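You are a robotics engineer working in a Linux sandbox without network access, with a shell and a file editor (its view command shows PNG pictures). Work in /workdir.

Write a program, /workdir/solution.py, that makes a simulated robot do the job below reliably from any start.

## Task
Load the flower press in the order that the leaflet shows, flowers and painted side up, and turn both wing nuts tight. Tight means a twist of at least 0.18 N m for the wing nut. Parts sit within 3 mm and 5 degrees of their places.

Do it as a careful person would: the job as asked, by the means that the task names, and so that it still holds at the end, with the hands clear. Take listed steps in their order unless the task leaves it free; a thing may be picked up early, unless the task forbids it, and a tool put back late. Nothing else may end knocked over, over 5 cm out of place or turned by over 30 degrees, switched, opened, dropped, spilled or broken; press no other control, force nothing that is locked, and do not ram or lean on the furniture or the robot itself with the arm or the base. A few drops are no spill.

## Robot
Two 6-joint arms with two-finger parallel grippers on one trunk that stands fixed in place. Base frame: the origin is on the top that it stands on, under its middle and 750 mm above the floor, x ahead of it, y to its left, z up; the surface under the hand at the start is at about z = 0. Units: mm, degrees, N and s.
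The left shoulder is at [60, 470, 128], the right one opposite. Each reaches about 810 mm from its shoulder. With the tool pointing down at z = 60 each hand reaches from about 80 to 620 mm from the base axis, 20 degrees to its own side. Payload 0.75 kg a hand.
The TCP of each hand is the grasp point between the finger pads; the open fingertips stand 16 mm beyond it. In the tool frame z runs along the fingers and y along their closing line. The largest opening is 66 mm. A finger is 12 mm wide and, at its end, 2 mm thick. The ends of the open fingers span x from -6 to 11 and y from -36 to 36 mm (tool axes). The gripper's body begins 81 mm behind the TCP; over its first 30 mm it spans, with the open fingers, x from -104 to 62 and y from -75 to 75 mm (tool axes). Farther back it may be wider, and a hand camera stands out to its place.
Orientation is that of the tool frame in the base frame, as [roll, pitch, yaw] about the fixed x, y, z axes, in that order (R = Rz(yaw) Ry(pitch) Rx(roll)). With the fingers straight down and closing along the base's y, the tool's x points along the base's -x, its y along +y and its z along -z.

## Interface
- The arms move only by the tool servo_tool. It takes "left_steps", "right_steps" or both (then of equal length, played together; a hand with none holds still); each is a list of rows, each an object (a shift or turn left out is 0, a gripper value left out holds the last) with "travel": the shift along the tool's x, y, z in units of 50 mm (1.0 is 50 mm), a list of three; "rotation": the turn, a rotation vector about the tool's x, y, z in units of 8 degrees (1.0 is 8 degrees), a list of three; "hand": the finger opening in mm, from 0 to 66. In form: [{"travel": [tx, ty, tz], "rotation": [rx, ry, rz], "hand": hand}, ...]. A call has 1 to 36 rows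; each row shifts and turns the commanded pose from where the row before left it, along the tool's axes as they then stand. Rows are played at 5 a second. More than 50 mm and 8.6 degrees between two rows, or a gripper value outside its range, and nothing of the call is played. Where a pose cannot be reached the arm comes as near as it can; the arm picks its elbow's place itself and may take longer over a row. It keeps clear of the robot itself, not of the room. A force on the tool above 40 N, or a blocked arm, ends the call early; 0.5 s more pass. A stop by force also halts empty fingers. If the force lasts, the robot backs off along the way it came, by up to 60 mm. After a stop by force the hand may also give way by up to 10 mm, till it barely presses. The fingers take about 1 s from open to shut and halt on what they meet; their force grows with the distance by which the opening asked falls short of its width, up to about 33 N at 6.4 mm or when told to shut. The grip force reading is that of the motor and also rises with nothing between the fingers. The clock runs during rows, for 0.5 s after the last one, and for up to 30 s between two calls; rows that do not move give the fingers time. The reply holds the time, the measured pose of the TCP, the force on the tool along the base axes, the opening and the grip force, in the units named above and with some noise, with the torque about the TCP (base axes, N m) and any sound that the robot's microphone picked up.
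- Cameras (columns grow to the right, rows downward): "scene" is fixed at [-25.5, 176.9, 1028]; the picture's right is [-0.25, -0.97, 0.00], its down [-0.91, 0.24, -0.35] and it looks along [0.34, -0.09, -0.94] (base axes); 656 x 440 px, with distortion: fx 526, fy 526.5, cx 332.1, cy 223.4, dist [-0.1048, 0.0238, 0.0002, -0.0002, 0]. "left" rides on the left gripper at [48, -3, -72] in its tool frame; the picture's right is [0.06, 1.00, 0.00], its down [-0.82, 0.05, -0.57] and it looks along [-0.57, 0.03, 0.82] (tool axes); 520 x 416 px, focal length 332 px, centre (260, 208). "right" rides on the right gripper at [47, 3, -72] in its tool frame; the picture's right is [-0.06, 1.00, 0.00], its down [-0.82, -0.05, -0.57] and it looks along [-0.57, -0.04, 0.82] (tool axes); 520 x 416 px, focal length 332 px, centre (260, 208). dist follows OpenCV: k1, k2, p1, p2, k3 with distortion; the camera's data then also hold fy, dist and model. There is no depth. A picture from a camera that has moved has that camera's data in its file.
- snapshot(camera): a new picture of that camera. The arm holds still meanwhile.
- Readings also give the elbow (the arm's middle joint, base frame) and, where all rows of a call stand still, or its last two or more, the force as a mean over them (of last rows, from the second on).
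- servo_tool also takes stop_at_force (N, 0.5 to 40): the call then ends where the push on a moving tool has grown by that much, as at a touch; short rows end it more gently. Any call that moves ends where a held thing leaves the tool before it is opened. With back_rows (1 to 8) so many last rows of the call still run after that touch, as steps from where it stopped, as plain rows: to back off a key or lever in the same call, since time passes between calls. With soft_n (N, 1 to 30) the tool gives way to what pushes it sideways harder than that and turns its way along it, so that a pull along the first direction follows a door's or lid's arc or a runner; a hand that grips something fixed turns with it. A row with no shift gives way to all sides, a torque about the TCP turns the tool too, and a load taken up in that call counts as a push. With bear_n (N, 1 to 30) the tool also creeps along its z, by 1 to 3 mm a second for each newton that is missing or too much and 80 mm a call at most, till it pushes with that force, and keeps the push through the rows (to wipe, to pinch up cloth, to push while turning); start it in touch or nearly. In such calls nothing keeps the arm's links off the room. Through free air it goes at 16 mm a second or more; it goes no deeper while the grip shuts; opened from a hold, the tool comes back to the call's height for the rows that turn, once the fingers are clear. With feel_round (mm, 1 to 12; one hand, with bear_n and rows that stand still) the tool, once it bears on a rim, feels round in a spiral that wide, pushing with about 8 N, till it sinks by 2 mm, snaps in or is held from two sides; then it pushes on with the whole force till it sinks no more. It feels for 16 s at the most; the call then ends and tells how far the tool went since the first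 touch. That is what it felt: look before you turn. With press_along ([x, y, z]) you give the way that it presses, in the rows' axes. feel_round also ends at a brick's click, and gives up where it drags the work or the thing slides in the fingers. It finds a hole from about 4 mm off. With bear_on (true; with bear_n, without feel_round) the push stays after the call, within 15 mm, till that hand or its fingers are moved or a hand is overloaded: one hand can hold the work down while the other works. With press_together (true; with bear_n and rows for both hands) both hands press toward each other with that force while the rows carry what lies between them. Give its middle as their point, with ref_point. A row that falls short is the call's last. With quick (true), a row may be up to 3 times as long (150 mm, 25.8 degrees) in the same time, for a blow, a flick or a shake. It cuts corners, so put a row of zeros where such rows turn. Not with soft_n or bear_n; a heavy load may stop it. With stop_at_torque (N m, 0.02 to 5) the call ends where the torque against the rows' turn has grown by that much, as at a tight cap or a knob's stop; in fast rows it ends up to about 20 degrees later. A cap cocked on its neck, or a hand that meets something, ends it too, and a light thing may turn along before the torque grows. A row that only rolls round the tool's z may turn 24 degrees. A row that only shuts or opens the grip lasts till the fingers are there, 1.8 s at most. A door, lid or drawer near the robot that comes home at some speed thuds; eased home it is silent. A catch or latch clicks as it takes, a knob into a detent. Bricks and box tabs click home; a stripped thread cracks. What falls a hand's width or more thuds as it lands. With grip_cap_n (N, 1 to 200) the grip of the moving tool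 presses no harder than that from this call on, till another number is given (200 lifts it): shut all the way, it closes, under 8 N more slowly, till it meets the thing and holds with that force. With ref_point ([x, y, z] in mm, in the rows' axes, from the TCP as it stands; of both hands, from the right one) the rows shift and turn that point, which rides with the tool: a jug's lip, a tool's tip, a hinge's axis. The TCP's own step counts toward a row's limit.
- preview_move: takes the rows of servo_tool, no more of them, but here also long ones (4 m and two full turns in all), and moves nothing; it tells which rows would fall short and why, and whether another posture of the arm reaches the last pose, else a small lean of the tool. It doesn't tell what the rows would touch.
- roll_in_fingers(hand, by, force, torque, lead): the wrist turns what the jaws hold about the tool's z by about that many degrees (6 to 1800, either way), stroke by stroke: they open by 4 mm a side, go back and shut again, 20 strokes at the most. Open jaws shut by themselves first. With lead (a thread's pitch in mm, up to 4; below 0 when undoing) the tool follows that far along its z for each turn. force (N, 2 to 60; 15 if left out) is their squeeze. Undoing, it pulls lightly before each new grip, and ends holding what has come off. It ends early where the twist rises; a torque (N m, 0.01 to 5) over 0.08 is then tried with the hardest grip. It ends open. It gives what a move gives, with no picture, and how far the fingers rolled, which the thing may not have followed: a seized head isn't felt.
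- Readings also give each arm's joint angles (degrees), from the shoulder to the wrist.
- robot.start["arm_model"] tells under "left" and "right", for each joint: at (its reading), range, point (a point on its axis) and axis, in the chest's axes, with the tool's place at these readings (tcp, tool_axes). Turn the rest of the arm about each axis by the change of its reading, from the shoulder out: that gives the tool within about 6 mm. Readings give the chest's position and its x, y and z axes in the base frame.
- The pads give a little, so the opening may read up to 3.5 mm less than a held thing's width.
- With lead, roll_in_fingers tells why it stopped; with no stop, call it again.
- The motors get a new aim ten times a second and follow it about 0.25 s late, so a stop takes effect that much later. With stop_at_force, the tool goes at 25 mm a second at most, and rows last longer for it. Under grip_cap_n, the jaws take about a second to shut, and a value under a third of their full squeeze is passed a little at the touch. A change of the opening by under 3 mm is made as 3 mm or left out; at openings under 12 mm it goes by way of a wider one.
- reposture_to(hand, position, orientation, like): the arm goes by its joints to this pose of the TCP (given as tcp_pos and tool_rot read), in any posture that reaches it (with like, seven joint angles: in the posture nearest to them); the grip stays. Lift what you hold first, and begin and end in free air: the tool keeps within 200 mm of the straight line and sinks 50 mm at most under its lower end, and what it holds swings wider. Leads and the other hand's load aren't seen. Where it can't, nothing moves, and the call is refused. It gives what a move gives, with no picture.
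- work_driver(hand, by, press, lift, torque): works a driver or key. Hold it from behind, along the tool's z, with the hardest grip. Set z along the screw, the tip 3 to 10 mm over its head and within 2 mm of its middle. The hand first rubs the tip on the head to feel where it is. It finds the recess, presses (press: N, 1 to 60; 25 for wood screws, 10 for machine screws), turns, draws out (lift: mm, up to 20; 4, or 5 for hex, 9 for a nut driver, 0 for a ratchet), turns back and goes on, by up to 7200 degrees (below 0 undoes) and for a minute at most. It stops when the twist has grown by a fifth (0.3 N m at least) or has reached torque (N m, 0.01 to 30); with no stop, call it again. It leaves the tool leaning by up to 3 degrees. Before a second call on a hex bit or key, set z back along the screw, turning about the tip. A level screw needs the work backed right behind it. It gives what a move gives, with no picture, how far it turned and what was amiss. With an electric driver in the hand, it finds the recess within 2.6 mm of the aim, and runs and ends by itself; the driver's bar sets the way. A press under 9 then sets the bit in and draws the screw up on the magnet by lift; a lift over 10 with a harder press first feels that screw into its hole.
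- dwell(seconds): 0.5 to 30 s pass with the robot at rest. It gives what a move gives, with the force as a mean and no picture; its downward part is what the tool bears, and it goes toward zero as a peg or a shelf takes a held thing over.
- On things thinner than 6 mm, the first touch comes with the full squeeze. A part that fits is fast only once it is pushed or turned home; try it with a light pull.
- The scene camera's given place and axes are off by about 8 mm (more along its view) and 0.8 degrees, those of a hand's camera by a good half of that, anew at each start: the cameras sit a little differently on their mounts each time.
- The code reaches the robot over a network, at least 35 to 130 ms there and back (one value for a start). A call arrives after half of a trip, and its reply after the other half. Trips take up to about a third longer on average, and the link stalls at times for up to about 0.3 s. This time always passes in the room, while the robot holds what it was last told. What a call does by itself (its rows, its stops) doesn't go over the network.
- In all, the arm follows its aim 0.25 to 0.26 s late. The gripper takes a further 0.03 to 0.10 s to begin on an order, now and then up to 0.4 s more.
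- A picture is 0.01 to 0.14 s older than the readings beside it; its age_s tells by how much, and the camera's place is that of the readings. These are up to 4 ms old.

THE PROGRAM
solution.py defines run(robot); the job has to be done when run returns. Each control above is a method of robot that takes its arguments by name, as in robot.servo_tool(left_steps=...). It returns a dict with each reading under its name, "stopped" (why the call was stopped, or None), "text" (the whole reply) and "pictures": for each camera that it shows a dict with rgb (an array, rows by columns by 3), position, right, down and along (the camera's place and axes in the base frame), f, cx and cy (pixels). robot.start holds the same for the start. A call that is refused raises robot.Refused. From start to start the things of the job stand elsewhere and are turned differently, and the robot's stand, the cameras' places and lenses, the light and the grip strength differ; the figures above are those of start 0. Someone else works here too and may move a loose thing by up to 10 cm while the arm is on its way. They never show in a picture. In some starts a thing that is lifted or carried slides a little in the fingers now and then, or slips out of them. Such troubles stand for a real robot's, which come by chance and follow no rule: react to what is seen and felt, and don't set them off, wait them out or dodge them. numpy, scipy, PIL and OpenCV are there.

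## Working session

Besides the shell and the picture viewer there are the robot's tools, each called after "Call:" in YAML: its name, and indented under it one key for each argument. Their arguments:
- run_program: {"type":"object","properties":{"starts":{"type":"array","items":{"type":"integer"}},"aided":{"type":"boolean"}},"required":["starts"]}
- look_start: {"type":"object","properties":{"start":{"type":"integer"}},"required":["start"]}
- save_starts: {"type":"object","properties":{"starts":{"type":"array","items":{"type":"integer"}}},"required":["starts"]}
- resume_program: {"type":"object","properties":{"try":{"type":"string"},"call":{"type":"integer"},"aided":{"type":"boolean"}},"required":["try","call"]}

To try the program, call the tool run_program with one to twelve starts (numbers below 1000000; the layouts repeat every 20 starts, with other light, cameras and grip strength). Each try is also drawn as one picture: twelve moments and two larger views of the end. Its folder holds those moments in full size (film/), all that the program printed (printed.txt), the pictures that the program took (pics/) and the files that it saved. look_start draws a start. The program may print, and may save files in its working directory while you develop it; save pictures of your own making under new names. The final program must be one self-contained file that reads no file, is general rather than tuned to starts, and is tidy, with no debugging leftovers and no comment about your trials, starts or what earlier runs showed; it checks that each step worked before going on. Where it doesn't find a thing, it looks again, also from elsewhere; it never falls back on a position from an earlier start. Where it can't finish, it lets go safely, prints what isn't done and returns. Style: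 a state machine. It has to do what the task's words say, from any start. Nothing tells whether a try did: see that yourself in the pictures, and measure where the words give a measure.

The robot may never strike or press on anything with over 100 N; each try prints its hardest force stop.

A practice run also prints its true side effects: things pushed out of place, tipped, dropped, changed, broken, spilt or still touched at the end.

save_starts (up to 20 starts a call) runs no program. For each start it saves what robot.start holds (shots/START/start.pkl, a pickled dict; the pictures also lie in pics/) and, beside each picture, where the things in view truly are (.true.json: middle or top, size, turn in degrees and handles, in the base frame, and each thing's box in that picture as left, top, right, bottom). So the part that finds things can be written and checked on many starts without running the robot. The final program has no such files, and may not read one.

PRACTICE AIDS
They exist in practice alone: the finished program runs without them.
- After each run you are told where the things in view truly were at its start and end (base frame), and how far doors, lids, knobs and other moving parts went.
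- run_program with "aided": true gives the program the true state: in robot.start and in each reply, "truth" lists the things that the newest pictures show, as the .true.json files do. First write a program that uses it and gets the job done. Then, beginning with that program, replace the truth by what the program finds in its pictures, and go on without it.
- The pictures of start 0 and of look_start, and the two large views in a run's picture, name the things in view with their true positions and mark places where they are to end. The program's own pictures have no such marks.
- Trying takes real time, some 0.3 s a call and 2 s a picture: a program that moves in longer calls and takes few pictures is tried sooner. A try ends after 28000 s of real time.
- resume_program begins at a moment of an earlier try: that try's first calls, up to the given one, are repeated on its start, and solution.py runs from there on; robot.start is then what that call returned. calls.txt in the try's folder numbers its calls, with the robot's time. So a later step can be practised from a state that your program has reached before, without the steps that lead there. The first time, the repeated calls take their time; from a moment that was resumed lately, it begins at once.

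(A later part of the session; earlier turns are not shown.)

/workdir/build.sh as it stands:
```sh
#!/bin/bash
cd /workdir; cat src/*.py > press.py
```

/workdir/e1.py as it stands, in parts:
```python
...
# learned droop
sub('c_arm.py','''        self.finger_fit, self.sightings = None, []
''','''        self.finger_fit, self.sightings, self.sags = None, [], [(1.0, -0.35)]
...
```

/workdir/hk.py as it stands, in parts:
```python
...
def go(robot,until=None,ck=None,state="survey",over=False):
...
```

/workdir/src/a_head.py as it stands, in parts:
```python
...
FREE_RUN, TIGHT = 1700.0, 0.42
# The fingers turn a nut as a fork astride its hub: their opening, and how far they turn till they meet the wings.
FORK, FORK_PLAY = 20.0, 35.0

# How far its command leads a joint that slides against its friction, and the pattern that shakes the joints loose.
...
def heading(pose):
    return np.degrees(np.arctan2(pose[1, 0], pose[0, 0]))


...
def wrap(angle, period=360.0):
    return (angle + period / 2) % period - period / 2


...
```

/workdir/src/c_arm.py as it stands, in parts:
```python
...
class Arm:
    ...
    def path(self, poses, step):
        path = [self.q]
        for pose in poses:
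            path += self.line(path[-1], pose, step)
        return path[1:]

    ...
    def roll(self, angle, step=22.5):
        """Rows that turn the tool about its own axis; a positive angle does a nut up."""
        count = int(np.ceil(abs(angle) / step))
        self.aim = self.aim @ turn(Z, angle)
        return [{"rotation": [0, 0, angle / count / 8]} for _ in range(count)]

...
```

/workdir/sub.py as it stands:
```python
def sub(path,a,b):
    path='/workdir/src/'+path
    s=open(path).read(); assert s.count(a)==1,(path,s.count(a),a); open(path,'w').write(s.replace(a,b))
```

```bash
cd /workdir && cat src/g_nuts.py src/h_states.py
```

```text
    # Wing nuts

    def glints(self, view):
        """Where a view shows brass other than on the bolts, be it on the table or on the press."""
        spots = []
        for z in (8.0, BASE_TOP + self.stack + 8):
            bolts = [view.on_level(view.pixels(self.bolt(end, BOLT_TOP - BASE_TOP)[:3, 3]), z)
                     for end in (1, -1) if self.covered[end < 0] > THICKNESS["nut"]]
            for spot in view.brass_spots(z):
                x, y, _ = abs(apply(inv(self.base), spot))
                if ((x < PLATE_LENGTH / 2 and y < PLATE_WIDTH / 2) == (z > 8) and self.link.clear(spot, 0)
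                        and all(np.linalg.norm(spot - bolt) > 25 for bolt in bolts)
                        and np.linalg.norm((spot - view.arm.chain.shoulder)[:2]) < 620):
                    spots.append(spot)
        return spots

    def find_nut(self, hand):
        """The pose of a loose nut, measured from two sides, and a view of it from above."""
        tried = []
        for overview in itertools.chain([None], hand.sweep([(370, 420), (540, 400), (540, 260)], 300, 10)):
            hand.glints = self.glints(overview) if overview else hand.glints
            while hand.glints:
                spot = hand.glints.pop(0)
                if any(np.linalg.norm(spot - other) < 20 for other in tried):
                    continue
                tried.append(spot)
                views = [hand.view_from(spot, hand.outward(spot), 170, pitch) for pitch in (-10, 22)][::-1]
                near = sorted(self.glints(views[0]), key=lambda seen: np.linalg.norm(seen - spot)) if all(views) else []
                hand.glints[:0] = near
                if near and np.linalg.norm(near[0] - spot) < 30:
                    poses = [flat(*near[0], yaw) @ turn(Y, lean) @ shift(z=-NUT_MIDDLE)
                             for lean in (0, 25, 75, 95, 114) for yaw in range(0, 360 if lean else 180, 10)]
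                    fit = locate_nut(views, nut_outline, poses, np.array([X, Y]), (6, 6, 6, 10, 15, 10))
                    self.hook("nut", hand, fit, views)
                    if fit.good(0.65, 50) and fit.pose[2, 3] < BOLT_TOP - 3:
                        return fit.pose, views[0]
        return None, None

    def nut_grasp(self, hand, nut, point, across, depth, opening, floor):
        """The most upright pose within reach that has a point of a nut between the pads; None if there is none."""
        down = -nut[:3, 2] if tilt(nut) < 30 else -Z
        for lean in (0, -10, 10, -20, 20, -30, 30):
            grasps = [above_floor(astride(point, s * across, rot(across * lean) @ down, depth), opening, floor)
                      for s in (1, -1)]
            grasps = [grasp for grasp in grasps if hand.reaches(grasp) and hand.reaches(shift(z=25) @ grasp)]
            if grasps:
                return min(grasps, key=lambda grasp: abs(hand.solve(grasp)[5]))
        return None

    def seize_nut(self, hand, nut, grasp, opening, width, force=200):
        """Takes a nut in this pose after a last look, and lifts it; returns its pose in the tool's frame."""
        hand.travel(shift(z=25) @ grasp, height=grasp[2, 3] + 50, step=25, hand=OPEN, rest=2)
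        view = hand.look()
        fit = triangulate([view], nut_outline, nut, (3, 3, 1.5, 3, 3, 3), (14, 9, 6, 4, 3, 2))
        self.hook("before", hand, view, fit, nut)
        if not fit.good(0.5, 25):
            raise Trouble("the wing nut is not where it was")
        move = shift(*(fit.pose - nut)[:2, 3])
        hand.grip(opening)
        hand.touch_down(move @ grasp, 21, (1.3, 1.5, 5))
        held = inv(hand.pose) @ move @ nut
        self.hook("landed", hand, untwist(inv(move @ grasp) @ hand.pose), hand.link.reply[hand.side + "_wrist_force"])
        hand.take("wing nut", width, force)
        self.hook("gripped", hand, width, held, hand.opening)
        hand.move(shift(z=25) @ grasp, step=10, rest=2)
        if hand.opening < width / 2:
            raise Trouble("the wing nut has slipped out")
        return held

    def take_by_hub(self, hand, nut, view):
        """Takes a lying nut by its hub's faces, with a finger between the wings; None if there is no room for that."""
        hub, across = apply(nut, Z * HUB_MIDDLE), unit(nut[:3, 2] * [1, 1, 0])
        way = flat(*hub[:2], TRAY_RIM, np.degrees(np.arctan2(across[1], across[0])))
        tray, table = (view.share(view.colour(name), way, 36, 12)[0] for name in ("tray", "plain"))
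        floor, on_tray = hub[2] - 4, tray > 0.1 and (table < 0.04 or hub[2] > HUB_R + TRAY_FLOOR - 2)
        self.hook("room", hand, hub, tray, table, view.share(view.colour("tray"), way, 21, 10)[0])
        if on_tray and table > 0.04:
            floor = TRAY_RIM + 0.5
        elif not on_tray and view.share(view.colour("tray"), way, 21, 10)[0] > 0.06:
            return None
        grasp = self.nut_grasp(hand, nut, hub, across, 11, 21, floor)
        return None if grasp is None else self.seize_nut(hand, nut, grasp, 21, 12.5, 12)

    def take_by_wings(self, hand, nut, force):
        """Takes a nut by its wing tips; returns its pose in the tool's frame if it is fit to go onto a bolt."""
        floor = apply(nut, np.vstack(nut_bodies()))[:, 2].min()
        grasp = self.nut_grasp(hand, nut, nut[:3, 3], nut[:3, 1], 4, 48, floor + 1.5 * (tilt(nut) < 45))
        if grasp is None:
            raise Trouble("a wing nut lies out of reach")
        held = self.seize_nut(hand, nut, grasp, 48, NUT_SPAN - 0.5, force)
        return self.nut_in_hand(hand, held)

    def nut_in_hand(self, hand, held):
        """Measures a nut held by its wing tips near this pose; None if it sits askew or is not to be seen."""
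        view = hand.look()
        held = shift(y=-held[1, 3]) @ held @ turn(Z, 180 * (held[1, 1] < 0))
        fit = view.held("nut", held, (2, 1, 2, 6, 10, 4))
        self.hook("held", hand, view, fit)
        return fit.pose if fit.good(0.6, 25) and tilt(fit.pose) > 165 else None

    def lay_aside(self, hand, nut, view):
        """Lays the nut just taken from this pose on the barest ground near by."""
        ways = [shift(*rot(Z * (hand.outward(nut[:3, 3]) + swing)) @ X * 45) for swing in range(60, 301, 20)]
        place = hand.taken_from
        way = min(ways, key=lambda way: view.clutter(way @ shift(*nut[:3, 3]), 40, 40) + 9 * (not hand.reaches(way @ place))
                  + 9 * (1 - view.share(view.free, way @ shift(*nut[:3, 3]), 40, 40)[1]))
        hand.move(way @ hand.pose, way @ shift(z=5) @ place, step=12, rest=2)
        hand.let_go(56)
        hand.back_out(70)
        hand.glints.insert(0, apply(way @ nut, Z * NUT_MIDDLE))

    def hand_over(self, giver, held):
        """Passes a nut held by its hub to the other hand, which takes it by its wing tips; returns how it holds it."""
        taker, meeting = giver.other, pointing_down((WORK_X, giver.sign * 125, 110), giver.sign * 55, -40)
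        wings, lean = np.sign(held[1, 2]), 0.7 * np.degrees(np.arcsin(held[2, 2]))
        held = (shift(PAD_X, 0, 11) @ turn(X, wings * lean)
                @ frame(np.c_[Z * wings, X, Y * wings], Y * -wings * HUB_MIDDLE))
        giver.travel(meeting @ frame(np.diag([wings, -wings, -1]), (PAD_X, 0, 4)) @ inv(held), step=25, rest=2)
        if giver.opening < 5:
            raise Trouble("the wing nut has slipped out")
        nut = giver.pose @ held
        taker.travel(meeting @ shift(z=-45), height=110, hand=OPEN, rest=3)
        for _ in range(4):
            view = taker.look()
            poses = [nut @ turn(Z, yaw) @ turn(Y, lean) @ turn(X, roll)
                     for yaw in range(-36, 37, 9) for lean in range(-18, 19, 9) for roll in range(-24, 25, 12)]
            fit = locate_nut([view], wings_outline, poses, view.camera[:3, :2].T, (5, 5, 4, 6, 6, 8))
            self.hook("pass", taker, view, fit, nut)
            nut = fit.pose if fit.good(0.7, 20) else nut
            grasp = astride(nut[:3, 3], nut[:3, 1] * np.sign(nut[:3, 1] @ meeting[:3, 1]), -nut[:3, 2], 4)
            if (abs(untwist(inv(grasp) @ taker.pose)) < (2.5, 4, 3, 9, 9, 9)).all():
                break
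            taker.hover(grasp, (1.5, 2, 2))
        else:
            raise Trouble("the hands do not line up")
        held = inv(taker.pose) @ nut
        taker.take("wing nut", NUT_SPAN - 0.5)
        taker.taken_from = pointing_down((130, taker.sign * 170, 4 + THICKNESS["nut"]), 0)
        giver.let_go(44)
        giver.move(giver.pose @ shift(z=-60), step=12)
        taker.move(pointing_down((WORK_X, taker.sign * 20, 140), 0), step=25, rest=2)
        return self.nut_in_hand(taker, held)

    def hold_press(self, hand, end):
        """Presses the closed fingertips onto the corner of the base at this end."""
        corner = self.bolt(end) @ shift(end * 27, hand.sign * 32)
        pose = corner @ pointing_down((0, 0, 0), -hand.sign * 90, -35) @ shift(*-FINGER[2])
        hand.travel(shift(0, hand.sign * 30, 60) @ pose, height=70, hand=0.0)
        hand.hover(shift(z=9) @ pose, (2, 2, 4))
        hand.sink(23, rows=6)
        self.hook("pressing", hand, pose)
        if abs((hand.pose - pose)[2, 3]) > 6.5:
            raise Trouble("the fingertips have missed the base")

    def nut_on(self, hand, end):
        """Looks from above at the nut on a bolt; returns its pose, or None if there is none."""
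        for swing in (0, 50, -50):
            spot = self.bolt(end)[:3, 3]
            hand.travel(flat(*spot[:2], TRAVEL_Z + 12, hand.outward(spot)) @ pointing_down(-15 * X, swing), hand=OPEN, rest=2)
            view = hand.look()
            self.base_in(view, search=False)
            top = self.bolt(end, BOLT_TOP + 7 - BASE_TOP)
            fit = locate_nut([view], nut_outline, [top @ turn(Z, yaw) for yaw in range(0, 180, 10)], np.array([X, Y]),
                             (3, 3, 3, 0.5, 0.5, 8))
            self.hook("nut", hand, fit, [view])
            if (fit.good(0.72, 25) and np.linalg.norm((fit.pose - top)[:3, 3]) < 16
                    and view.share(view.colour("brass"), fit.pose, 3, NUT_SPAN - 4)[0] > 0.2):
                return fit.pose
        return None

    def seat(self, end):
        """The height of a nut's wing tips once it is tight."""
        return BASE_TOP + self.stack + self.covered[end < 0] + 0.5

    def nut_between(self, hand, nut):
        """Measures a nut on its bolt that was last known in this pose between the open fingers; None if it is not there."""
        view = hand.look()
        starts = [levelled(nut, nut[2, 3], heading(nut)) @ turn(Z, yaw) for yaw in range(-32, 33, 8)]
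        fit = locate_nut([view], nut_outline, starts, 0.4 * np.array([X, Y]), (2, 2, 1.5, 0.5, 0.5, 8))
        self.hook("meet", hand, view, fit, nut)
        return fit.pose if fit.good(0.7, 25) else None

    def meet_nut(self, hand, nut, end):
        """Sees to it that the open fingers stand on either side of a nut on its bolt; returns the nut's pose, or None."""
        for _ in range(3):
            x, y, z = (inv(hand.pose) @ nut)[:3, 3]
            if np.hypot(x, y) > 3.6 or not -4 < z < 11.5:
                if z < 15:
                    hand.back_out(nut[2, 3] + TIP_Z + 12)
                across = heading(levelled(nut @ turn(Z, 90), 0, hand.outward(nut[:3, 3]) + 10))
                goal = pointing_down((*nut[:2, 3], min(self.seat(end) + 7, nut[2, 3] + 4)), across)
                hand.touch_down(goal, nut[2, 3] + TIP_Z + 10 - goal[2, 3], (1.5, 1.5, 5))
                nut = self.nut_between(hand, nut)
            if nut is None or (np.hypot(*(inv(hand.pose) @ nut)[:2, 3]) <= 3.6 and -4 < (hand.pose - nut)[2, 3] < 11.5):
                return nut
        return None

    def stroke_nut(self, hand, nut, end):
        """Turns a nut through one stroke of the wrist; returns its new pose if that is seen, and whether it is tight."""
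        lining_up = wrap(hand.q[5] + heading(hand.pose) - heading(nut) + 90 + FORK_PLAY - 20 - 20, 180) + 20 - hand.q[5]
        sweep, turned, twists = 150 - hand.q[5] - lining_up, 0.0, [0.0]
        rows = hand.roll(lining_up) + [{"hand": FORK}]
        if self.turned[end] + sweep - 20 < FREE_RUN:
            turned = sweep
            stopped = hand.play(rows + hand.roll(sweep), stop_at_torque=0.3, grip_cap_n=200)
        else:
            stopped = hand.play(rows, grip_cap_n=200)
            while not stopped and twists[-1] < TIGHT and turned < sweep - 5 + 15 * (twists[-1] > 0.15):
                step = np.clip((TIGHT + 0.04 - twists[-1]) / 0.014, 7, 23)
                stopped, turned = hand.play(hand.roll(step, 24)), turned + step
                twists.append(self.link.reply[hand.side + "_wrist_torque"][2])
        self.hook("stroke", hand, self.turned[end], turned, twists, stopped, hand.opening)
        self.turned[end] = max(self.turned[end] + turned - 20, FREE_RUN * bool(stopped))
        if stopped:
            raise Trouble("the wrist was stopped while turning a nut")
        tight = twists[-1] >= TIGHT
        nut = flat(*nut[:2, 3], nut[2, 3] - turned / 360 * PITCH, heading(hand.pose) + 90 + FORK_PLAY)
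        hand.play([{"hand": 48.0}] + hand.roll(-FORK_PLAY if tight else -200))
        nut = self.nut_between(hand, nut)
        return nut, tight and nut is not None and abs(nut[2, 3] - self.seat(end)) < 3


# ---------------------------------------------------------------- the state machine

class Job(Bench):
    """Each state is a method that does one step, checks it, and returns the next state."""

    def __init__(self, robot):
        super().__init__(robot)
        self.parts, self.loose = None, [-1, 1, -1]
        self.studied, self.released = None, False
        self.carrier, self.held, self.nut_tries = self.right, None, 0

    def run(self, state):
        troubles = collections.Counter()
        while state:
            try:
                self.hook("state", None, state.__name__, self)
                state = state()
            except (Trouble, self.link.robot.Refused) as trouble:
                print(f"{state.__name__}: {trouble}")
                self.hook("trouble", None, state.__name__, trouble)
                stage = (len(self.parts or ()), len(self.loose))
                troubles[stage] += 1
                self.clear_hands()
                state = None if troubles[stage] > 5 else self.check_base if self.parts is not None else self.survey
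        self.clear_hands()
        print("Not done: " + ", ".join(self.undone()) if self.undone() else "The press is loaded and tight.")

    def clear_hands(self):
        """Lets go safely, and takes both hands away from the work."""
        for hand in self.hands[::-1]:
            for step in (hand.empty, hand.stand_by):
                try:
                    step()
                except (Trouble, self.link.robot.Refused) as trouble:
                    print(f"clearing the {hand.side} hand: {trouble}")

    def undone(self):
        if self.parts is None:
            return ["everything"]
        return ([f"fit a {kind}" for kind, _ in self.parts] + ["tighten a nut" for _ in self.loose]
                + ["put the press back"] * (self.home is not None and not self.base_near(self.home, 25, 15)))

    def next_step(self):
        if self.parts:
            return self.fetch_nut if self.parts[0][0] == "nut" else self.fit_part
        return self.tighten if self.loose else self.put_back

    def survey(self):
        seen = []
        for hand in self.hands:
            self.use(hand).survey()
            seen.append(self.find_base(hand))
        self.align_arms(seen)
        self.lane = [hand.sign * min(hand.sign * pose[1, 3] - 105 for pose in hand.things.values()) for hand in self.hands]
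        return self.read

    def read(self):
        views, middle = [], np.array([630.0, 0, 0])
        for hand, aside in ((self.right, -40), (self.left, 80), (self.right, -90), (self.left, 0), (self.right, 30)):
            place = np.array([300, hand.sign * 50, 200])
            way = middle + Y * aside - place
            self.use(hand).travel(pointing_down(place, np.degrees(np.arctan2(way[1], way[0])), -45), rest=2)
            views.append(hand.look())
            leaflet, score = locate_leaflet(views)
            order = read_leaflet(views, leaflet) if score > 0.6 else None
            self.hook("leaflet", hand, untwist(leaflet), score, order)
            if score > 0.6:
                self.link.leaflet, middle = leaflet, apply(leaflet, X * 90)
            if order:
                self.parts = [(kind, 0) for kind in order] + list(itertools.product(("spacer", "washer", "nut"), (1, -1)))
                return self.fetch_base
        raise Trouble("the leaflet cannot be read")

    def check_base(self):
        self.find_base(self.left if self.base[1, 3] > 0 else self.right)
        return self.fetch_base if self.parts or self.loose else self.put_back

    def fetch_base(self):
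        slack = 1.0 if self.studied is None else 1.7
        for _ in range(8):
            if self.base_near(shift(WORK_X), 13 * slack, 9 * slack):
                return self.study
            if any(self.covered):
                self.slide_press(levelled(shift(WORK_X), BASE_TOP, heading(self.base)))
            else:
                self.drag_base()
        raise Trouble("the base does not come to the work place")

    def study(self):
        if self.parts and (self.studied is None or not self.base_near(self.studied, 25, 12)):
            self.study_base()
            self.studied = self.base
        return self.check_part if self.parts and (self.stack or self.released) else self.next_step()

    def fit_part(self):
        """Fits the next plate, spacer or washer."""
        kind, end = self.parts[0]
        for hand in (self.left, self.right) if kind in ("card", "spacer") else (self.right, self.left):
            held = (self.pick_ring if end else self.pick_plate)(self.use(hand), kind)
            if held is not None:
                break
        else:
            raise Trouble(f"no loose {kind} is to be seen")
        on_tips = self.thread(hand, kind, held, end)
        self.carrier, self.released = hand, True
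        self.release(hand, on_tips, BASE_TOP + self.stack + {"spacer": 1, "washer": 5}.get(kind, -1), 36 if end else OPEN)
        return self.check_part

    def check_part(self):
        """Counts the next part as fitted if it is seen in its place."""
        hand, (kind, end) = self.use(self.carrier), self.parts[0]
        there = self.nut_on(hand, end) is not None if kind == "nut" else self.in_place(hand, kind, end)
        released, self.released = self.released, False
        if released and not there and kind != "nut":
            self.push_home(hand, kind, end)
            there = self.in_place(hand, kind, end)
        if released and not there:
            raise Trouble(f"the {kind} is not in its place")
        if there:
            if end:
                self.covered[end < 0] += THICKNESS[kind]
            else:
                self.stack += THICKNESS[kind]
            self.parts, self.nut_tries = self.parts[1:], 0
        return self.next_step()

    def fetch_nut(self):
        """Takes an upright nut by its wings and a lying one by its hub; one that lies awkwardly is first laid aside."""
        for hand in sorted((self.right, self.left), key=lambda hand: not hand.glints):
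            nut, view = self.find_nut(self.use(hand))
            if nut is not None:
                break
        else:
            raise Trouble("no loose wing nut is to be seen")
        self.carrier, self.nut_tries = hand, self.nut_tries + 1
        if self.nut_tries > 9:
            raise Trouble("the wing nut cannot be taken")
        if tilt(nut) > 55 and self.nut_tries % 3:
            self.held = self.take_by_hub(hand, nut, view)
            if self.held is not None:
                return self.pass_nut
        self.held = self.take_by_wings(hand, nut, 200 if tilt(nut) < 30 else 6)
        if tilt(nut) < 30 and self.held is not None:
            return self.fit_nut
        self.lay_aside(hand, nut, view)
        return self.fetch_nut

    def pass_nut(self):
        self.held = self.hand_over(self.carrier, self.held)
        self.carrier = self.carrier.other
        if self.held is None:
            raise Trouble("the wing nut sits askew in the fingers")
        return self.fit_nut

    def fit_nut(self):
        hand = self.use(self.carrier)
        self.thread(hand, "nut", self.held, self.parts[0][1])
        self.released, self.turned[self.parts[0][1]] = True, 0.0
        hand.let_go(50)
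        hand.back_out()
        return self.check_part

    def tighten(self):
        hand, end, nut = self.right, self.loose[0], None
        hand.stand_by()
        self.hold_press(hand.other, -end)
        for _ in range(22):
            if nut is None:
                hand.back_out()
                nut = self.nut_on(hand, end)
            if nut is None:
                self.covered[end < 0] -= THICKNESS["nut"]
                self.parts = [("nut", end)]
                raise Trouble("a wing nut is not seen on its bolt")
            nut = self.meet_nut(hand, nut, end)
            if nut is not None:
                nut, tight = self.stroke_nut(hand, nut, end)
                if tight:
                    self.loose.pop(0)
                    self.clear_hands()
                    return self.check_base
        raise Trouble("a wing nut does not get tight")

    def put_back(self):
        for _ in range(3):
            if self.home is None or self.base_near(self.home, 25, 15):
                return None
            self.slide_press(self.home)
        raise Trouble("the press does not go back to its place")


def run(robot):
    job = Job(robot)
    job.run(job.survey)
```

```bash
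cd /workdir && sed -n '/def meet_nut/,$p' old/src_044/g_nuts.py; sed -n '/def tighten/,/def put_back/p' old/src_044/h_states.py; cat sub.py; ls runs | tail -12
```

```text
    def meet_nut(self, hand, nut):
        """Lines the open fingers up with the wing tips of a nut on its bolt; returns the nut's pose, or None."""
        for count in range(5):
            x, y, z = (inv(hand.pose) @ nut)[:3, 3]
            if z > 15 or np.hypot(x, y) > 3.6:
                if z < 15:
                    hand.back_out(nut[2, 3] + TIP_Z + 12)
                grasp = pointing_down(nut[:3, 3] + Z * (NUT_DEPTH + 1), heading(levelled(nut, 0, hand.outward(nut[:3, 3]) + 10)))
                hand.touch_down(grasp, TIP_Z + 7 - NUT_DEPTH, (1.5, 1.5, 5))
            elif z > NUT_DEPTH + 2.5:
                hand.ease(hand.sink(hand.command, z - NUT_DEPTH + count - 1, rows=2))
            elif z < NUT_DEPTH - 3.5:
                hand.ease(hand.rise(hand.command, NUT_DEPTH - z + 2 * count))
            view = hand.look()
            fit = view.held("nut", inv(hand.pose) @ levelled(nut, nut[2, 3], heading(hand.pose) + 180), (2, 2, 1.5, 1, 1, 8))
            self.hook("meet", hand, view, fit)
            if not fit.good(0.6, 25):
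                return None
            nut, (x, y, z) = hand.pose @ fit.pose, fit.pose[:3, 3]
            if np.hypot(x, y) < 3.6 and NUT_DEPTH - 4 < z < NUT_DEPTH + 3.5:
                return nut
        return None

    def stroke_nut(self, hand, nut, end):
        """Turns a nut through one stroke of the wrist; returns its new pose, and whether it is tight."""
        error = wrap(heading(hand.pose) - heading(nut), 180)
        sweep, turned, twists = 150 - hand.q[5] - error, 0.0, [0.0]
        gripping = hand.roll(error) + [{"hand": 0.0}]
        if self.turned[end] + sweep < FREE_RUN:
            turned = sweep
            stopped = hand.play(gripping + hand.roll(sweep), stop_at_torque=0.3, grip_cap_n=200)
        else:
            stopped = hand.play(gripping, grip_cap_n=200)
            while not stopped and hand.opening > 26 and twists[-1] < TIGHT and turned < sweep + 10 * (twists[-1] > 0.15):
                step = np.clip((TIGHT + 0.04 - twists[-1]) / 0.014, 7, 23)
                stopped, turned = hand.play(hand.roll(step, 24)), turned + step
                twists.append(self.link.reply[hand.side + "_wrist_torque"][2])
        self.hook("stroke", hand, self.turned[end], turned, twists, stopped, hand.opening)
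        self.turned[end] = max(self.turned[end] + turned, FREE_RUN * bool(stopped))
        if stopped:
            raise Trouble("the wrist was stopped while turning a nut")
        clean = hand.opening > 26
        tight = clean and twists[-1] >= TIGHT
        hand.play([{"hand": 48.0}] + (hand.roll(-180) if clean and not tight else [{}, {}]))
        return nut @ flat(0, 0, -turned / 360 * PITCH, -turned) if clean else None, tight
    def tighten(self):
        hand, end, nut = self.right, self.loose[0], None
        hand.stand_by()
        self.hold_press(hand.other, -end)
        for _ in range(26):
            if nut is None:
                nut = self.nut_on(hand, end)
            if nut is None:
                self.covered[end < 0] -= THICKNESS["nut"]
                self.parts, self.turned[end] = [("nut", end)], 0.0
                raise Trouble("a wing nut has left its bolt")
            nut = self.meet_nut(hand, nut)
            if nut is not None:
                nut, tight = self.stroke_nut(hand, nut, end)
                if tight:
                    self.loose.pop(0)
                    self.clear_hands()
                    return self.check_base
        raise Trouble("a wing nut does not get tight")

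    def put_back(self):
def sub(path,a,b):
    path='/workdir/src/'+path
    s=open(path).read(); assert s.count(a)==1,(path,s.count(a),a); open(path,'w').write(s.replace(a,b))
042_start14
042_start15
042_start16
042_start19
042_start20
042_start24
043_start21
043_start27
044_start28
044_start29
044_start30
044_start31
```

```bash
cd /workdir && python3 - <<'E'
from sub import sub
sub('a_head.py','''# The fingers turn a nut as a fork astride its hub: their opening, and how far they turn till they meet the wings.
FORK, FORK_PLAY = 20.0, 35.0
''','''# The fingers turn a nut as a fork astride its hub: their opening, the angle at which they meet the wings,
# and how far short of that they close.
FORK, FORK_PLAY, FORK_SLACK = 20.0, 40.0, 20.0
''')
sub('g_nuts.py','''        lining_up = wrap(hand.q[5] + heading(hand.pose) - heading(nut) + 90 + FORK_PLAY - 20 - 20, 180) + 20 - hand.q[5]
        sweep, turned, twists = 150 - hand.q[5] - lining_up, 0.0, [0.0]
        rows = hand.roll(lining_up) + [{"hand": FORK}]
        if self.turned[end] + sweep - 20 < FREE_RUN:
''','''        start = wrap(hand.q[5] + heading(hand.pose) - heading(nut) + 90 + FORK_PLAY - FORK_SLACK, 180)
        sweep, turned, twists = 150 - start, 0.0, [0.0]
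        rows = hand.roll(start - hand.q[5]) + [{"hand": FORK}]
        if self.turned[end] + sweep - FORK_SLACK < FREE_RUN:
''')
sub('g_nuts.py','self.turned[end] + turned - 20,','self.turned[end] + turned - FORK_SLACK,')
sub('c_arm.py','''        count = int(np.ceil(abs(angle) / step))
''','''        count = max(1, int(np.ceil(abs(angle) / step)))
''')
E
./build.sh; cat > solution.py <<'E'
import sys; sys.path.insert(0,'/workdir')
from hk import *
def run(robot):
    if robot.start['time_s']>5: go(robot,ck='/workdir/runs/044_start30/ck_443.pkl',state='tighten')
    else: go(robot,until=lambda s,J:s=='tighten')
E
python3 -c "import solution"
```

```text
(no output)
```

Call:
resume_program:
  try: "044_start30"
  call: 443
  aided: true

```text
start 30: the program ran to its end; ended at 1273 s after 254 calls; force stops 0; side effects: none; picture: runs/045_start30/film.png
truly, at the start (base frame, mm): flower press base middle [295.0, -10.0, 41.0], turned -177.0 degrees; corrugated card middle [233.0, 228.0, 16.0], turned -94.0 degrees; lavender blotter middle [395.0, -320.0, 16.0], turned -91.0 degrees; corrugated card middle [307.0, 221.0, 16.0], turned -95.0 degrees; fern blotter middle [245.0, -320.0, 16.0], turned -90.0 degrees; corrugated card middle [383.0, 213.0, 16.0], turned -96.0 degrees; daisy blotter middle [319.0, -320.0, 16.0], turned -89.0 degrees; corrugated card middle [456.0, 206.0, 16.0], turned -97.0 degrees; painted top board middle [469.0, -320.0, 19.0], turned -90.0 degrees; bobbin spacer middle [298.0, 352.0, 12.0], turned -96.0 degrees; washer middle [247.0, -450.0, 15.0], turned -90.0 degrees; bobbin spacer middle [388.0, 370.0, 12.0], turned -41.0 degrees; washer middle [302.0, -450.0, 15.0], turned -90.0 degrees; wing nut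 middle [377.0, -448.0, 15.0], turned -10.0 degrees; wing nut middle [609.0, -418.0, 6.0], turned 148.0 degrees; card tray middle [348.0, 252.0, 7.0], turned -96.0 degrees
truly, at the end (base frame, mm): flower press base middle [276.0, -17.0, 41.0], turned 180.0 degrees; corrugated card middle [277.0, -17.0, 18.0], turned 0.0 degrees; lavender blotter middle [277.0, -15.0, 22.0], turned 180.0 degrees; corrugated card middle [277.0, -17.0, 26.0], turned 0.0 degrees; fern blotter middle [277.0, -16.0, 30.0], turned 180.0 degrees; corrugated card middle [277.0, -17.0, 34.0], turned 0.0 degrees; daisy blotter middle [277.0, -16.0, 38.0], turned 180.0 degrees; corrugated card middle [276.0, -17.0, 42.0], turned -1.0 degrees; painted top board middle [275.0, -17.0, 49.0], turned 179.0 degrees; bobbin spacer middle [207.0, -16.0, 60.0], turned -72.0 degrees; washer middle [343.0, -16.0, 68.0], turned -22.0 degrees; bobbin spacer middle [343.0, -17.0, 60.0], turned 50.0 degrees; washer middle [207.0, -17.0, 68.0], turned -58.0 degrees; wing nut middle [208.0, -16.0, 79.0], turned -140.0 degrees; wing nut middle [344.0, -17.0, 79.0], turned -135.0 degrees; card tray middle [348.0, 253.0, 7.0], turned -95.0 degrees
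tighten: the wrist was stopped while turning a nut
The press is loaded and tight.
```

```bash
cd /workdir; ls runs | tail -3; cut -c1-260 runs/$(ls runs | tail -1)/out.txt | head -120
```

```text
044_start30
044_start31
045_start30
STATE tighten None t 0 call 443 real 0 [273.97  -5.63   1.42] [([275.0, -6.0, 41.0], -178.0, 0)]
  pressing 871 [ 0.74 -0.91  1.47] [-4.2, 6.4, 15.0]
  nut 873 [207.32 -11.28  90.14  91.03   0.5   -0.15] 0.85 55.0 [([207.0, -9.0, 85.0], -89.0, 0), ([343.0, -6.0, 85.0], -90.0, 0)]
  meet 891 q6 -20 [-0.67 -0.08 -1.47] dyaw 0.1 0.92 58.0 [207.24 -11.39  90.69] [([275.0, -8.0, 41.0], -179.0, 0)] [([207.0, -9.0, 85.0], -90.0, 0), ([343.0, -7.0, 85.0], -90.0, 0)]
  stroke 894 0.0 149.55400567755524 [0.0] None 19.2
  meet 898 q6 -49 [-1.5  -0.64 -0.74] dyaw 1.9 0.86 54.0 [207.02  -9.45  90.15] [([275.0, -7.0, 41.0], -180.0, 0)] [([207.0, -7.0, 85.0], 143.0, 0), ([343.0, -7.0, 85.0], -90.0, 0)]
  stroke 901 129.55400567755524 202.29078275685944 [0.0] None 20.4
  meet 904 q6 -50 [-1.69 -0.18  0.5 ] dyaw 2.3 0.88 56.0 [207.12  -9.43  89.62] [([275.0, -7.0, 41.0], -180.0, 0)] [([207.0, -7.0, 84.0], -35.0, 0), ([343.0, -7.0, 85.0], -90.0, 0)]
  stroke 908 311.8447884344147 204.02436059184495 [0.0] None 19.6
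  meet 911 q6 -50 [-0.88 -1.01  1.29] dyaw 3.8 0.86 55.0 [207.15  -9.49  89.22] [([275.0, -7.0, 41.0], -180.0, 0)] [([207.0, -7.0, 84.0], 145.0, 0), ([343.0, -7.0, 85.0], -90.0, 0)]
  stroke 914 495.8691490262596 204.8851567761086 [0.0] None 20.0
  meet 918 q6 -50 [-0.91 -1.08  1.54] dyaw 4.3 0.88 56.0 [207.19  -8.93  88.87] [([275.0, -7.0, 41.0], 180.0, 0)] [([207.0, -7.0, 83.0], -34.0, 0), ([343.0, -7.0, 85.0], -91.0, 0)]
  stroke 922 680.7543058023682 205.42217374596083 [0.0] None 20.0
  meet 925 q6 -50 [-2.07 -0.88  2.14] dyaw 4.6 0.88 56.0 [206.99  -8.65  88.38] [([275.0, -7.0, 41.0], 180.0, 0)] [([207.0, -7.0, 83.0], 147.0, 0), ([343.0, -7.0, 85.0], -91.0, 0)]
  stroke 928 866.1764795483291 206.08671684977952 [0.0] None 20.0
  meet 932 q6 -50 [-1.95 -0.66  2.47] dyaw 5.1 0.91 58.0 [207.09  -8.97  88.03] [([275.0, -7.0, 41.0], 180.0, 0)] [([207.0, -7.0, 82.0], -33.0, 0), ([343.0, -7.0, 85.0], -91.0, 0)]
  stroke 935 1052.2631963981087 206.28673256232207 [0.0] None 20.4
  meet 938 q6 -50 [-1.87 -1.32  2.74] dyaw 5.3 0.85 55.0 [207.1   -9.01  87.35] [([275.0, -7.0, 41.0], 180.0, 0)] [([207.0, -7.0, 82.0], 147.0, 0), ([343.0, -7.0, 85.0], -91.0, 0)]
  stroke 942 1238.5499289604309 206.40807050110695 [0.0] None 20.0
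  meet 946 q6 -50 [-1.37 -1.22  4.18] dyaw 4.9 0.88 57.0 [207.17  -8.66  86.83] [([275.0, -7.0, 41.0], 180.0, 0)] [([207.0, -7.0, 81.0], -33.0, 0), ([343.0, -7.0, 85.0], -91.0, 0)]
  stroke 950 1424.9579994615378 205.98716203571453 [0.0] None 20.0
  meet 953 q6 -50 [-2.05 -1.45  3.85] dyaw 5.4 0.89 58.0 [207.11  -8.78  86.25] [([275.0, -7.0, 41.0], 180.0, 0)] [([207.0, -7.0, 81.0], 147.0, 0), ([343.0, -7.0, 85.0], -91.0, 0)]
  stroke 962 1610.9451614972525 207.0 [0.0, -0.01, 0.03, 0.01, 0.03, -0.03, 0.05, 0.02, 0.03, 0.02] None 20.4
  meet 964 q6 -50 [-2.07 -1.3   3.63] dyaw 6.8 0.89 57.0 [207.07  -9.05  85.86] [([275.0, -7.0, 41.0], 180.0, 0)] [([207.0, -7.0, 80.0], -31.0, 0), ([343.0, -7.0, 85.0], -91.0, 0)]
  stroke 974 1797.9451614972525 207.0 [0.0, 0.05, -0.02, 0.02, 0.03, -0.01, 0.04, 0.03, 0.06, 0.07] None 20.0
  meet 977 q6 -51 [-1.63 -1.79  4.71] dyaw 5.1 0.89 58.0 [207.3   -9.57  85.39] [([275.0, -7.0, 41.0], 180.0, 0)] [([207.0, -7.0, 80.0], 148.0, 0), ([343.0, -8.0, 85.0], -91.0, 0)]
  stroke 986 1984.9451614972525 207.0 [0.0, 0.03, 0.03, 0.01, 0.01, 0.09, 0.06, 0.07, 0.06, 0.04] None 20.0
  meet 989 q6 -50 [-1.51 -0.98  5.71] dyaw 5.5 0.85 55.0 [207.17  -9.19  84.8 ] [([275.0, -7.0, 41.0], 180.0, 0)] [([207.0, -7.0, 79.0], -32.0, 0), ([343.0, -8.0, 85.0], -91.0, 0)]
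  stroke 996 2171.9451614972522 115.42857142857142 [0.0, 0.02, 0.02, 0.11, 0.23, 0.39, 0.45] None 21.2
  meet 998 q6 18 [-1.77  2.07  6.13] dyaw 6.1 0.74 46.0 [206.64  -8.03  84.15] [([275.0, -7.0, 41.0], 179.0, 0)] [([207.0, -6.0, 79.0], -115.0, 0), ([343.0, -7.0, 85.0], -91.0, 0)]
STATE check_base None t 1008 call 536 real 834 [274.68 -10.18   1.26] [([275.0, -6.0, 41.0], 179.0, 0)]
STATE fetch_base None t 1010 call 538 real 836 [274.15  -8.41  -0.35] [([275.0, -6.0, 41.0], 179.0, 0)]
STATE study None t 1010 call 538 real 836 [274.15  -8.41  -0.35] [([275.0, -6.0, 41.0], 179.0, 0)]
STATE tighten None t 1010 call 538 real 836 [274.15  -8.41  -0.35] [([275.0, -6.0, 41.0], 179.0, 0)]
  pressing 1024 [-1.1  -1.39  2.84] [-5.2, 14.7, 23.8]
  nut 1026 [342.85  -9.8   89.51  90.73   0.52  -0.06] 0.95 62.0 [([207.0, -10.0, 79.0], -114.0, 0), ([343.0, -8.0, 85.0], -90.0, 0)]
  meet 1038 q6 -33 [ 0.24 -0.8  -1.46] dyaw 0.6 0.92 58.0 [343.59 -10.13  90.22] [([275.0, -9.0, 41.0], -179.0, 0)] [([207.0, -11.0, 79.0], -113.0, 0), ([343.0, -8.0, 85.0], -89.0, 0)]
  stroke 1042 0.0 163.68749022669994 [0.0] None 20.0
  meet 1045 q6 -50 [-0.56 -0.37  1.6 ] dyaw 3.4 0.88 56.0 [343.57  -9.05  89.68] [([275.0, -9.0, 41.0], -178.0, 0)] [([208.0, -11.0, 79.0], -113.0, 0), ([343.0, -7.0, 85.0], 131.0, 0)]
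  stroke 1048 143.68749022669994 204.0334989706186 [0.0] None 20.0
  meet 1052 q6 -50 [-0.16 -0.44  1.86] dyaw 4.7 0.86 55.0 [343.95  -9.    89.32] [([276.0, -9.0, 41.0], -178.0, 0)] [([208.0, -11.0, 79.0], -113.0, 0), ([344.0, -7.0, 84.0], -48.0, 0)]
  stroke 1055 327.72098919731854 205.50918077188723 [0.0] None 20.0
  meet 1058 q6 -50 [-0.31 -0.33  2.11] dyaw 3.3 0.88 56.0 [343.7   -8.78  88.57] [([276.0, -9.0, 41.0], -178.0, 0)] [([208.0, -11.0, 79.0], -112.0, 0), ([344.0, -6.0, 84.0], 131.0, 0)]
  stroke 1062 513.2301699692058 204.06445652787227 [0.0] None 20.0
  meet 1066 q6 -50 [-0.04 -1.16  4.44] dyaw 2.9 0.83 53.0 [344.17  -8.69  88.24] [([276.0, -9.0, 41.0], -178.0, 0)] [([208.0, -12.0, 79.0], -112.0, 0), ([344.0, -7.0, 83.0], -50.0, 0)]
  stroke 1069 697.2946264970781 203.47006680189943 [0.0] None 20.4
  meet 1072 q6 -50 [-0.58 -0.84  4.46] dyaw 3.5 0.89 57.0 [344.51  -8.06  87.53] [([276.0, -9.0, 41.0], -178.0, 0)] [([208.0, -12.0, 79.0], -112.0, 0), ([344.0, -6.0, 83.0], 131.0, 0)]
  stroke 1076 880.7646932989775 204.22404320054162 [0.0] None 20.8
  meet 1079 q6 -50 [-0.62 -1.63  4.39] dyaw 2.4 0.88 56.0 [344.45  -8.2   86.99] [([276.0, -9.0, 41.0], -178.0, 0)] [([208.0, -12.0, 79.0], -112.0, 0), ([344.0, -6.0, 82.0], -50.0, 0)]
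  stroke 1083 1064.988736499519 202.89867841845583 [0.0] None 20.0
  meet 1086 q6 -50 [ 0.08 -0.93  5.08] dyaw 3.4 0.88 57.0 [344.68  -8.45  86.9 ] [([276.0, -9.0, 41.0], -178.0, 0)] [([209.0, -12.0, 79.0], -112.0, 0), ([344.0, -6.0, 82.0], 131.0, 0)]
  stroke 1090 1247.8874149179749 204.57044384315284 [0.0] None 20.0
  meet 1093 q6 -50 [-0.37 -1.1   4.39] dyaw 4.5 0.86 56.0 [344.61  -8.91  86.19] [([276.0, -10.0, 41.0], -178.0, 0)] [([209.0, -12.0, 79.0], -112.0, 0), ([344.0, -7.0, 81.0], -48.0, 0)]
  stroke 1097 1432.4578587611277 205.11789992053238 [0.0] None 20.0
  meet 1100 q6 -50 [-0.47 -1.55  5.99] dyaw 5.6 0.92 59.0 [344.72  -8.78  85.31] [([277.0, -10.0, 41.0], -178.0, 0)] [([209.0, -12.0, 79.0], -112.0, 0), ([345.0, -7.0, 81.0], 133.0, 0)]
  stroke 1110 1617.57575868166 207.0 [0.0, 0.05, 0.0, 0.02, 0.03, 0.0, 0.02, 0.03, -0.03, 0.05] None 20.0
  meet 1113 q6 -49 [-0.22 -1.31  5.95] dyaw 4.7 0.91 59.0 [344.85  -8.49  85.13] [([277.0, -10.0, 41.0], -178.0, 0)] [([209.0, -12.0, 79.0], -112.0, 0), ([345.0, -7.0, 80.0], -48.0, 0)]
  stroke 1122 1804.57575868166 207.0 [0.0, 0.03, 0.03, -0.02, 0.0, 0.03, 0.01, 0.01, 0.02, 0.02] None 20.0
  meet 1125 q6 -48 [-0.6  -1.21  7.33] dyaw 5.7 0.92 58.0 [345.08  -8.99  84.85] [([277.0, -10.0, 41.0], -178.0, 0)] [([209.0, -13.0, 79.0], -112.0, 0), ([345.0, -7.0, 80.0], 132.0, 0)]
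  stroke 1135 1991.57575868166 207.0 [0.0, 0.03, -0.02, 0.05, 0.02, 0.01, 0.03, 0.06, 0.04, 0.01] None 19.6
  meet 1138 q6 -48 [-0.05 -1.65  6.54] dyaw 4.9 0.88 57.0 [345.23  -8.79  84.12] [([277.0, -10.0, 41.0], -178.0, 0)] [([209.0, -13.0, 79.0], -112.0, 0), ([345.0, -7.0, 79.0], -50.0, 0)]
  stroke 1145 2178.57575868166 96.14285714285714 [0.0, 0.06, 0.06, 0.22, 0.32, 0.02] stopped in row 1 (right hand): the held thing left the tool; the commanded pose is now the measured one 20.0
TROUBLE 1145 call 620 tighten the wrist was stopped while turning a nut stopped in row 1 (right hand): the held thing left the tool; the commanded pose is now the measured one
STATE check_base None t 1155 call 626 real 1603 [274.15  -8.41  -0.35] [([276.0, -12.0, 41.0], -179.0, 0)]
STATE fetch_base None t 1158 call 628 real 1606 [276.11 -14.37   1.28] [([276.0, -12.0, 41.0], -179.0, 0)]
STATE study None t 1158 call 628 real 1606 [276.11 -14.37   1.28] [([276.0, -12.0, 41.0], -179.0, 0)]
STATE tighten None t 1158 call 628 real 1606 [276.11 -14.37   1.28] [([276.0, -12.0, 41.0], -179.0, 0)]
  pressing 1175 [0.07 0.1  2.87] [-3.6, 15.6, 20.2]
  nut 1178 [ 343.89  -14.02   84.8  -118.91    0.23   -0.  ] 0.86 54.0 [([208.0, -18.0, 79.0], -112.0, 0), ([344.0, -11.0, 79.0], -119.0, 0)]
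  meet 1188 q6 -4 [-1.06 -1.14  3.4 ] dyaw 0.6 0.85 53.0 [344.31 -13.87  84.18] [([276.0, -15.0, 41.0], -177.0, 0)] [([209.0, -19.0, 79.0], -111.0, 0), ([344.0, -12.0, 79.0], -119.0, 0)]
  stroke 1193 2254.718615824517 46.0 [0.0, 0.01, 0.63] None 22.0
  meet 1194 q6 22 [ 0.99 -1.75  3.55] dyaw 9.5 0.87 54.0 [343.9  -15.11  84.23] [([276.0, -16.0, 41.0], -177.0, 0)] [([208.0, -19.0, 79.0], -112.0, 0), ([344.0, -13.0, 79.0], -132.0, 0)]
STATE check_base None t 1205 call 653 real 1792 [276.11 -14.37   1.28] [([276.0, -16.0, 41.0], -177.0, 0)]
STATE fetch_base None t 1207 call 655 real 1794 [275.95 -18.06   3.02] [([276.0, -16.0, 41.0], -177.0, 0)]
STATE study None t 1207 call 655 real 1794 [275.95 -18.06   3.02] [([276.0, -16.0, 41.0], -177.0, 0)]
STATE tighten None t 1207 call 655 real 1794 [275.95 -18.06   3.02] [([276.0, -16.0, 41.0], -177.0, 0)]
  pressing 1218 [-0.26 -0.16  1.53] [-7.5, 10.4, 15.6]
  nut 1220 [ 208.07  -22.74   85.38 -112.52    0.     -0.  ] 0.9 57.0 [([208.0, -20.0, 79.0], -113.0, 0), ([344.0, -16.0, 79.0], -133.0, 0)]
  meet 1228 q6 3 [0.57 0.27 4.66] dyaw 0.1 0.86 54.0 [208.25 -22.56  84.98] [([276.0, -18.0, 41.0], -179.0, 0)] [([208.0, -20.0, 79.0], -113.0, 0), ([344.0, -17.0, 79.0], -133.0, 0)]
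  stroke 1232 2267.373732925824 46.0 [0.0, -0.01, 0.57] None 22.0
  meet 1234 q6 30 [-0.36  1.38  5.5 ] dyaw 5.7 0.67 42.0 [207.89 -20.97  84.74] [([276.0, -17.0, 41.0], -179.0, 0)] [([208.0, -18.0, 79.0], -126.0, 0), ([344.0, -17.0, 79.0], -134.0, 0)]
  nut 1237 [ 208.09  -21.02   84.71 -125.99    0.02   -0.01] 0.71 44.0 [([208.0, -18.0, 79.0], -126.0, 0), ([344.0, -17.0, 79.0], -134.0, 0)]
  nut 1240 [ 208.32  -20.63   84.55 -126.43    0.32    0.01] 0.93 62.0 [([208.0, -18.0, 79.0], -126.0, 0), ([344.0, -17.0, 79.0], -134.0, 0)]
  meet 1248 q6 18 [ 0.26 -0.36  1.86] dyaw 0.5 0.82 51.0 [208.44 -20.86  84.48] [([276.0, -18.0, 41.0], -179.0, 0)] [([208.0, -18.0, 79.0], -126.0, 0), ([344.0, -17.0, 79.0], -134.0, 0)]
  stroke 1252 2293.373732925824 46.0 [0.0, 0.07, 0.64] None 22.4
  meet 1254 q6 43 [0.4  1.08 1.98] dyaw 8.8 0.82 49.0 [207.64 -18.85  84.56] [([276.0, -17.0, 41.0], 180.0, 0)] [([208.0, -16.0, 79.0], -140.0, 0), ([344.0, -17.0, 79.0], -135.0, 0)]
STATE check_base None t 1266 call 692 real 2050 [275.7  -20.     0.93] [([276.0, -17.0, 41.0], 180.0, 0)]
STATE put_back None t 1268 call 694 real 2052 [275.48 -18.99   0.1 ] [([276.0, -17.0, 41.0], 180.0, 0)]
END 1273 []
```

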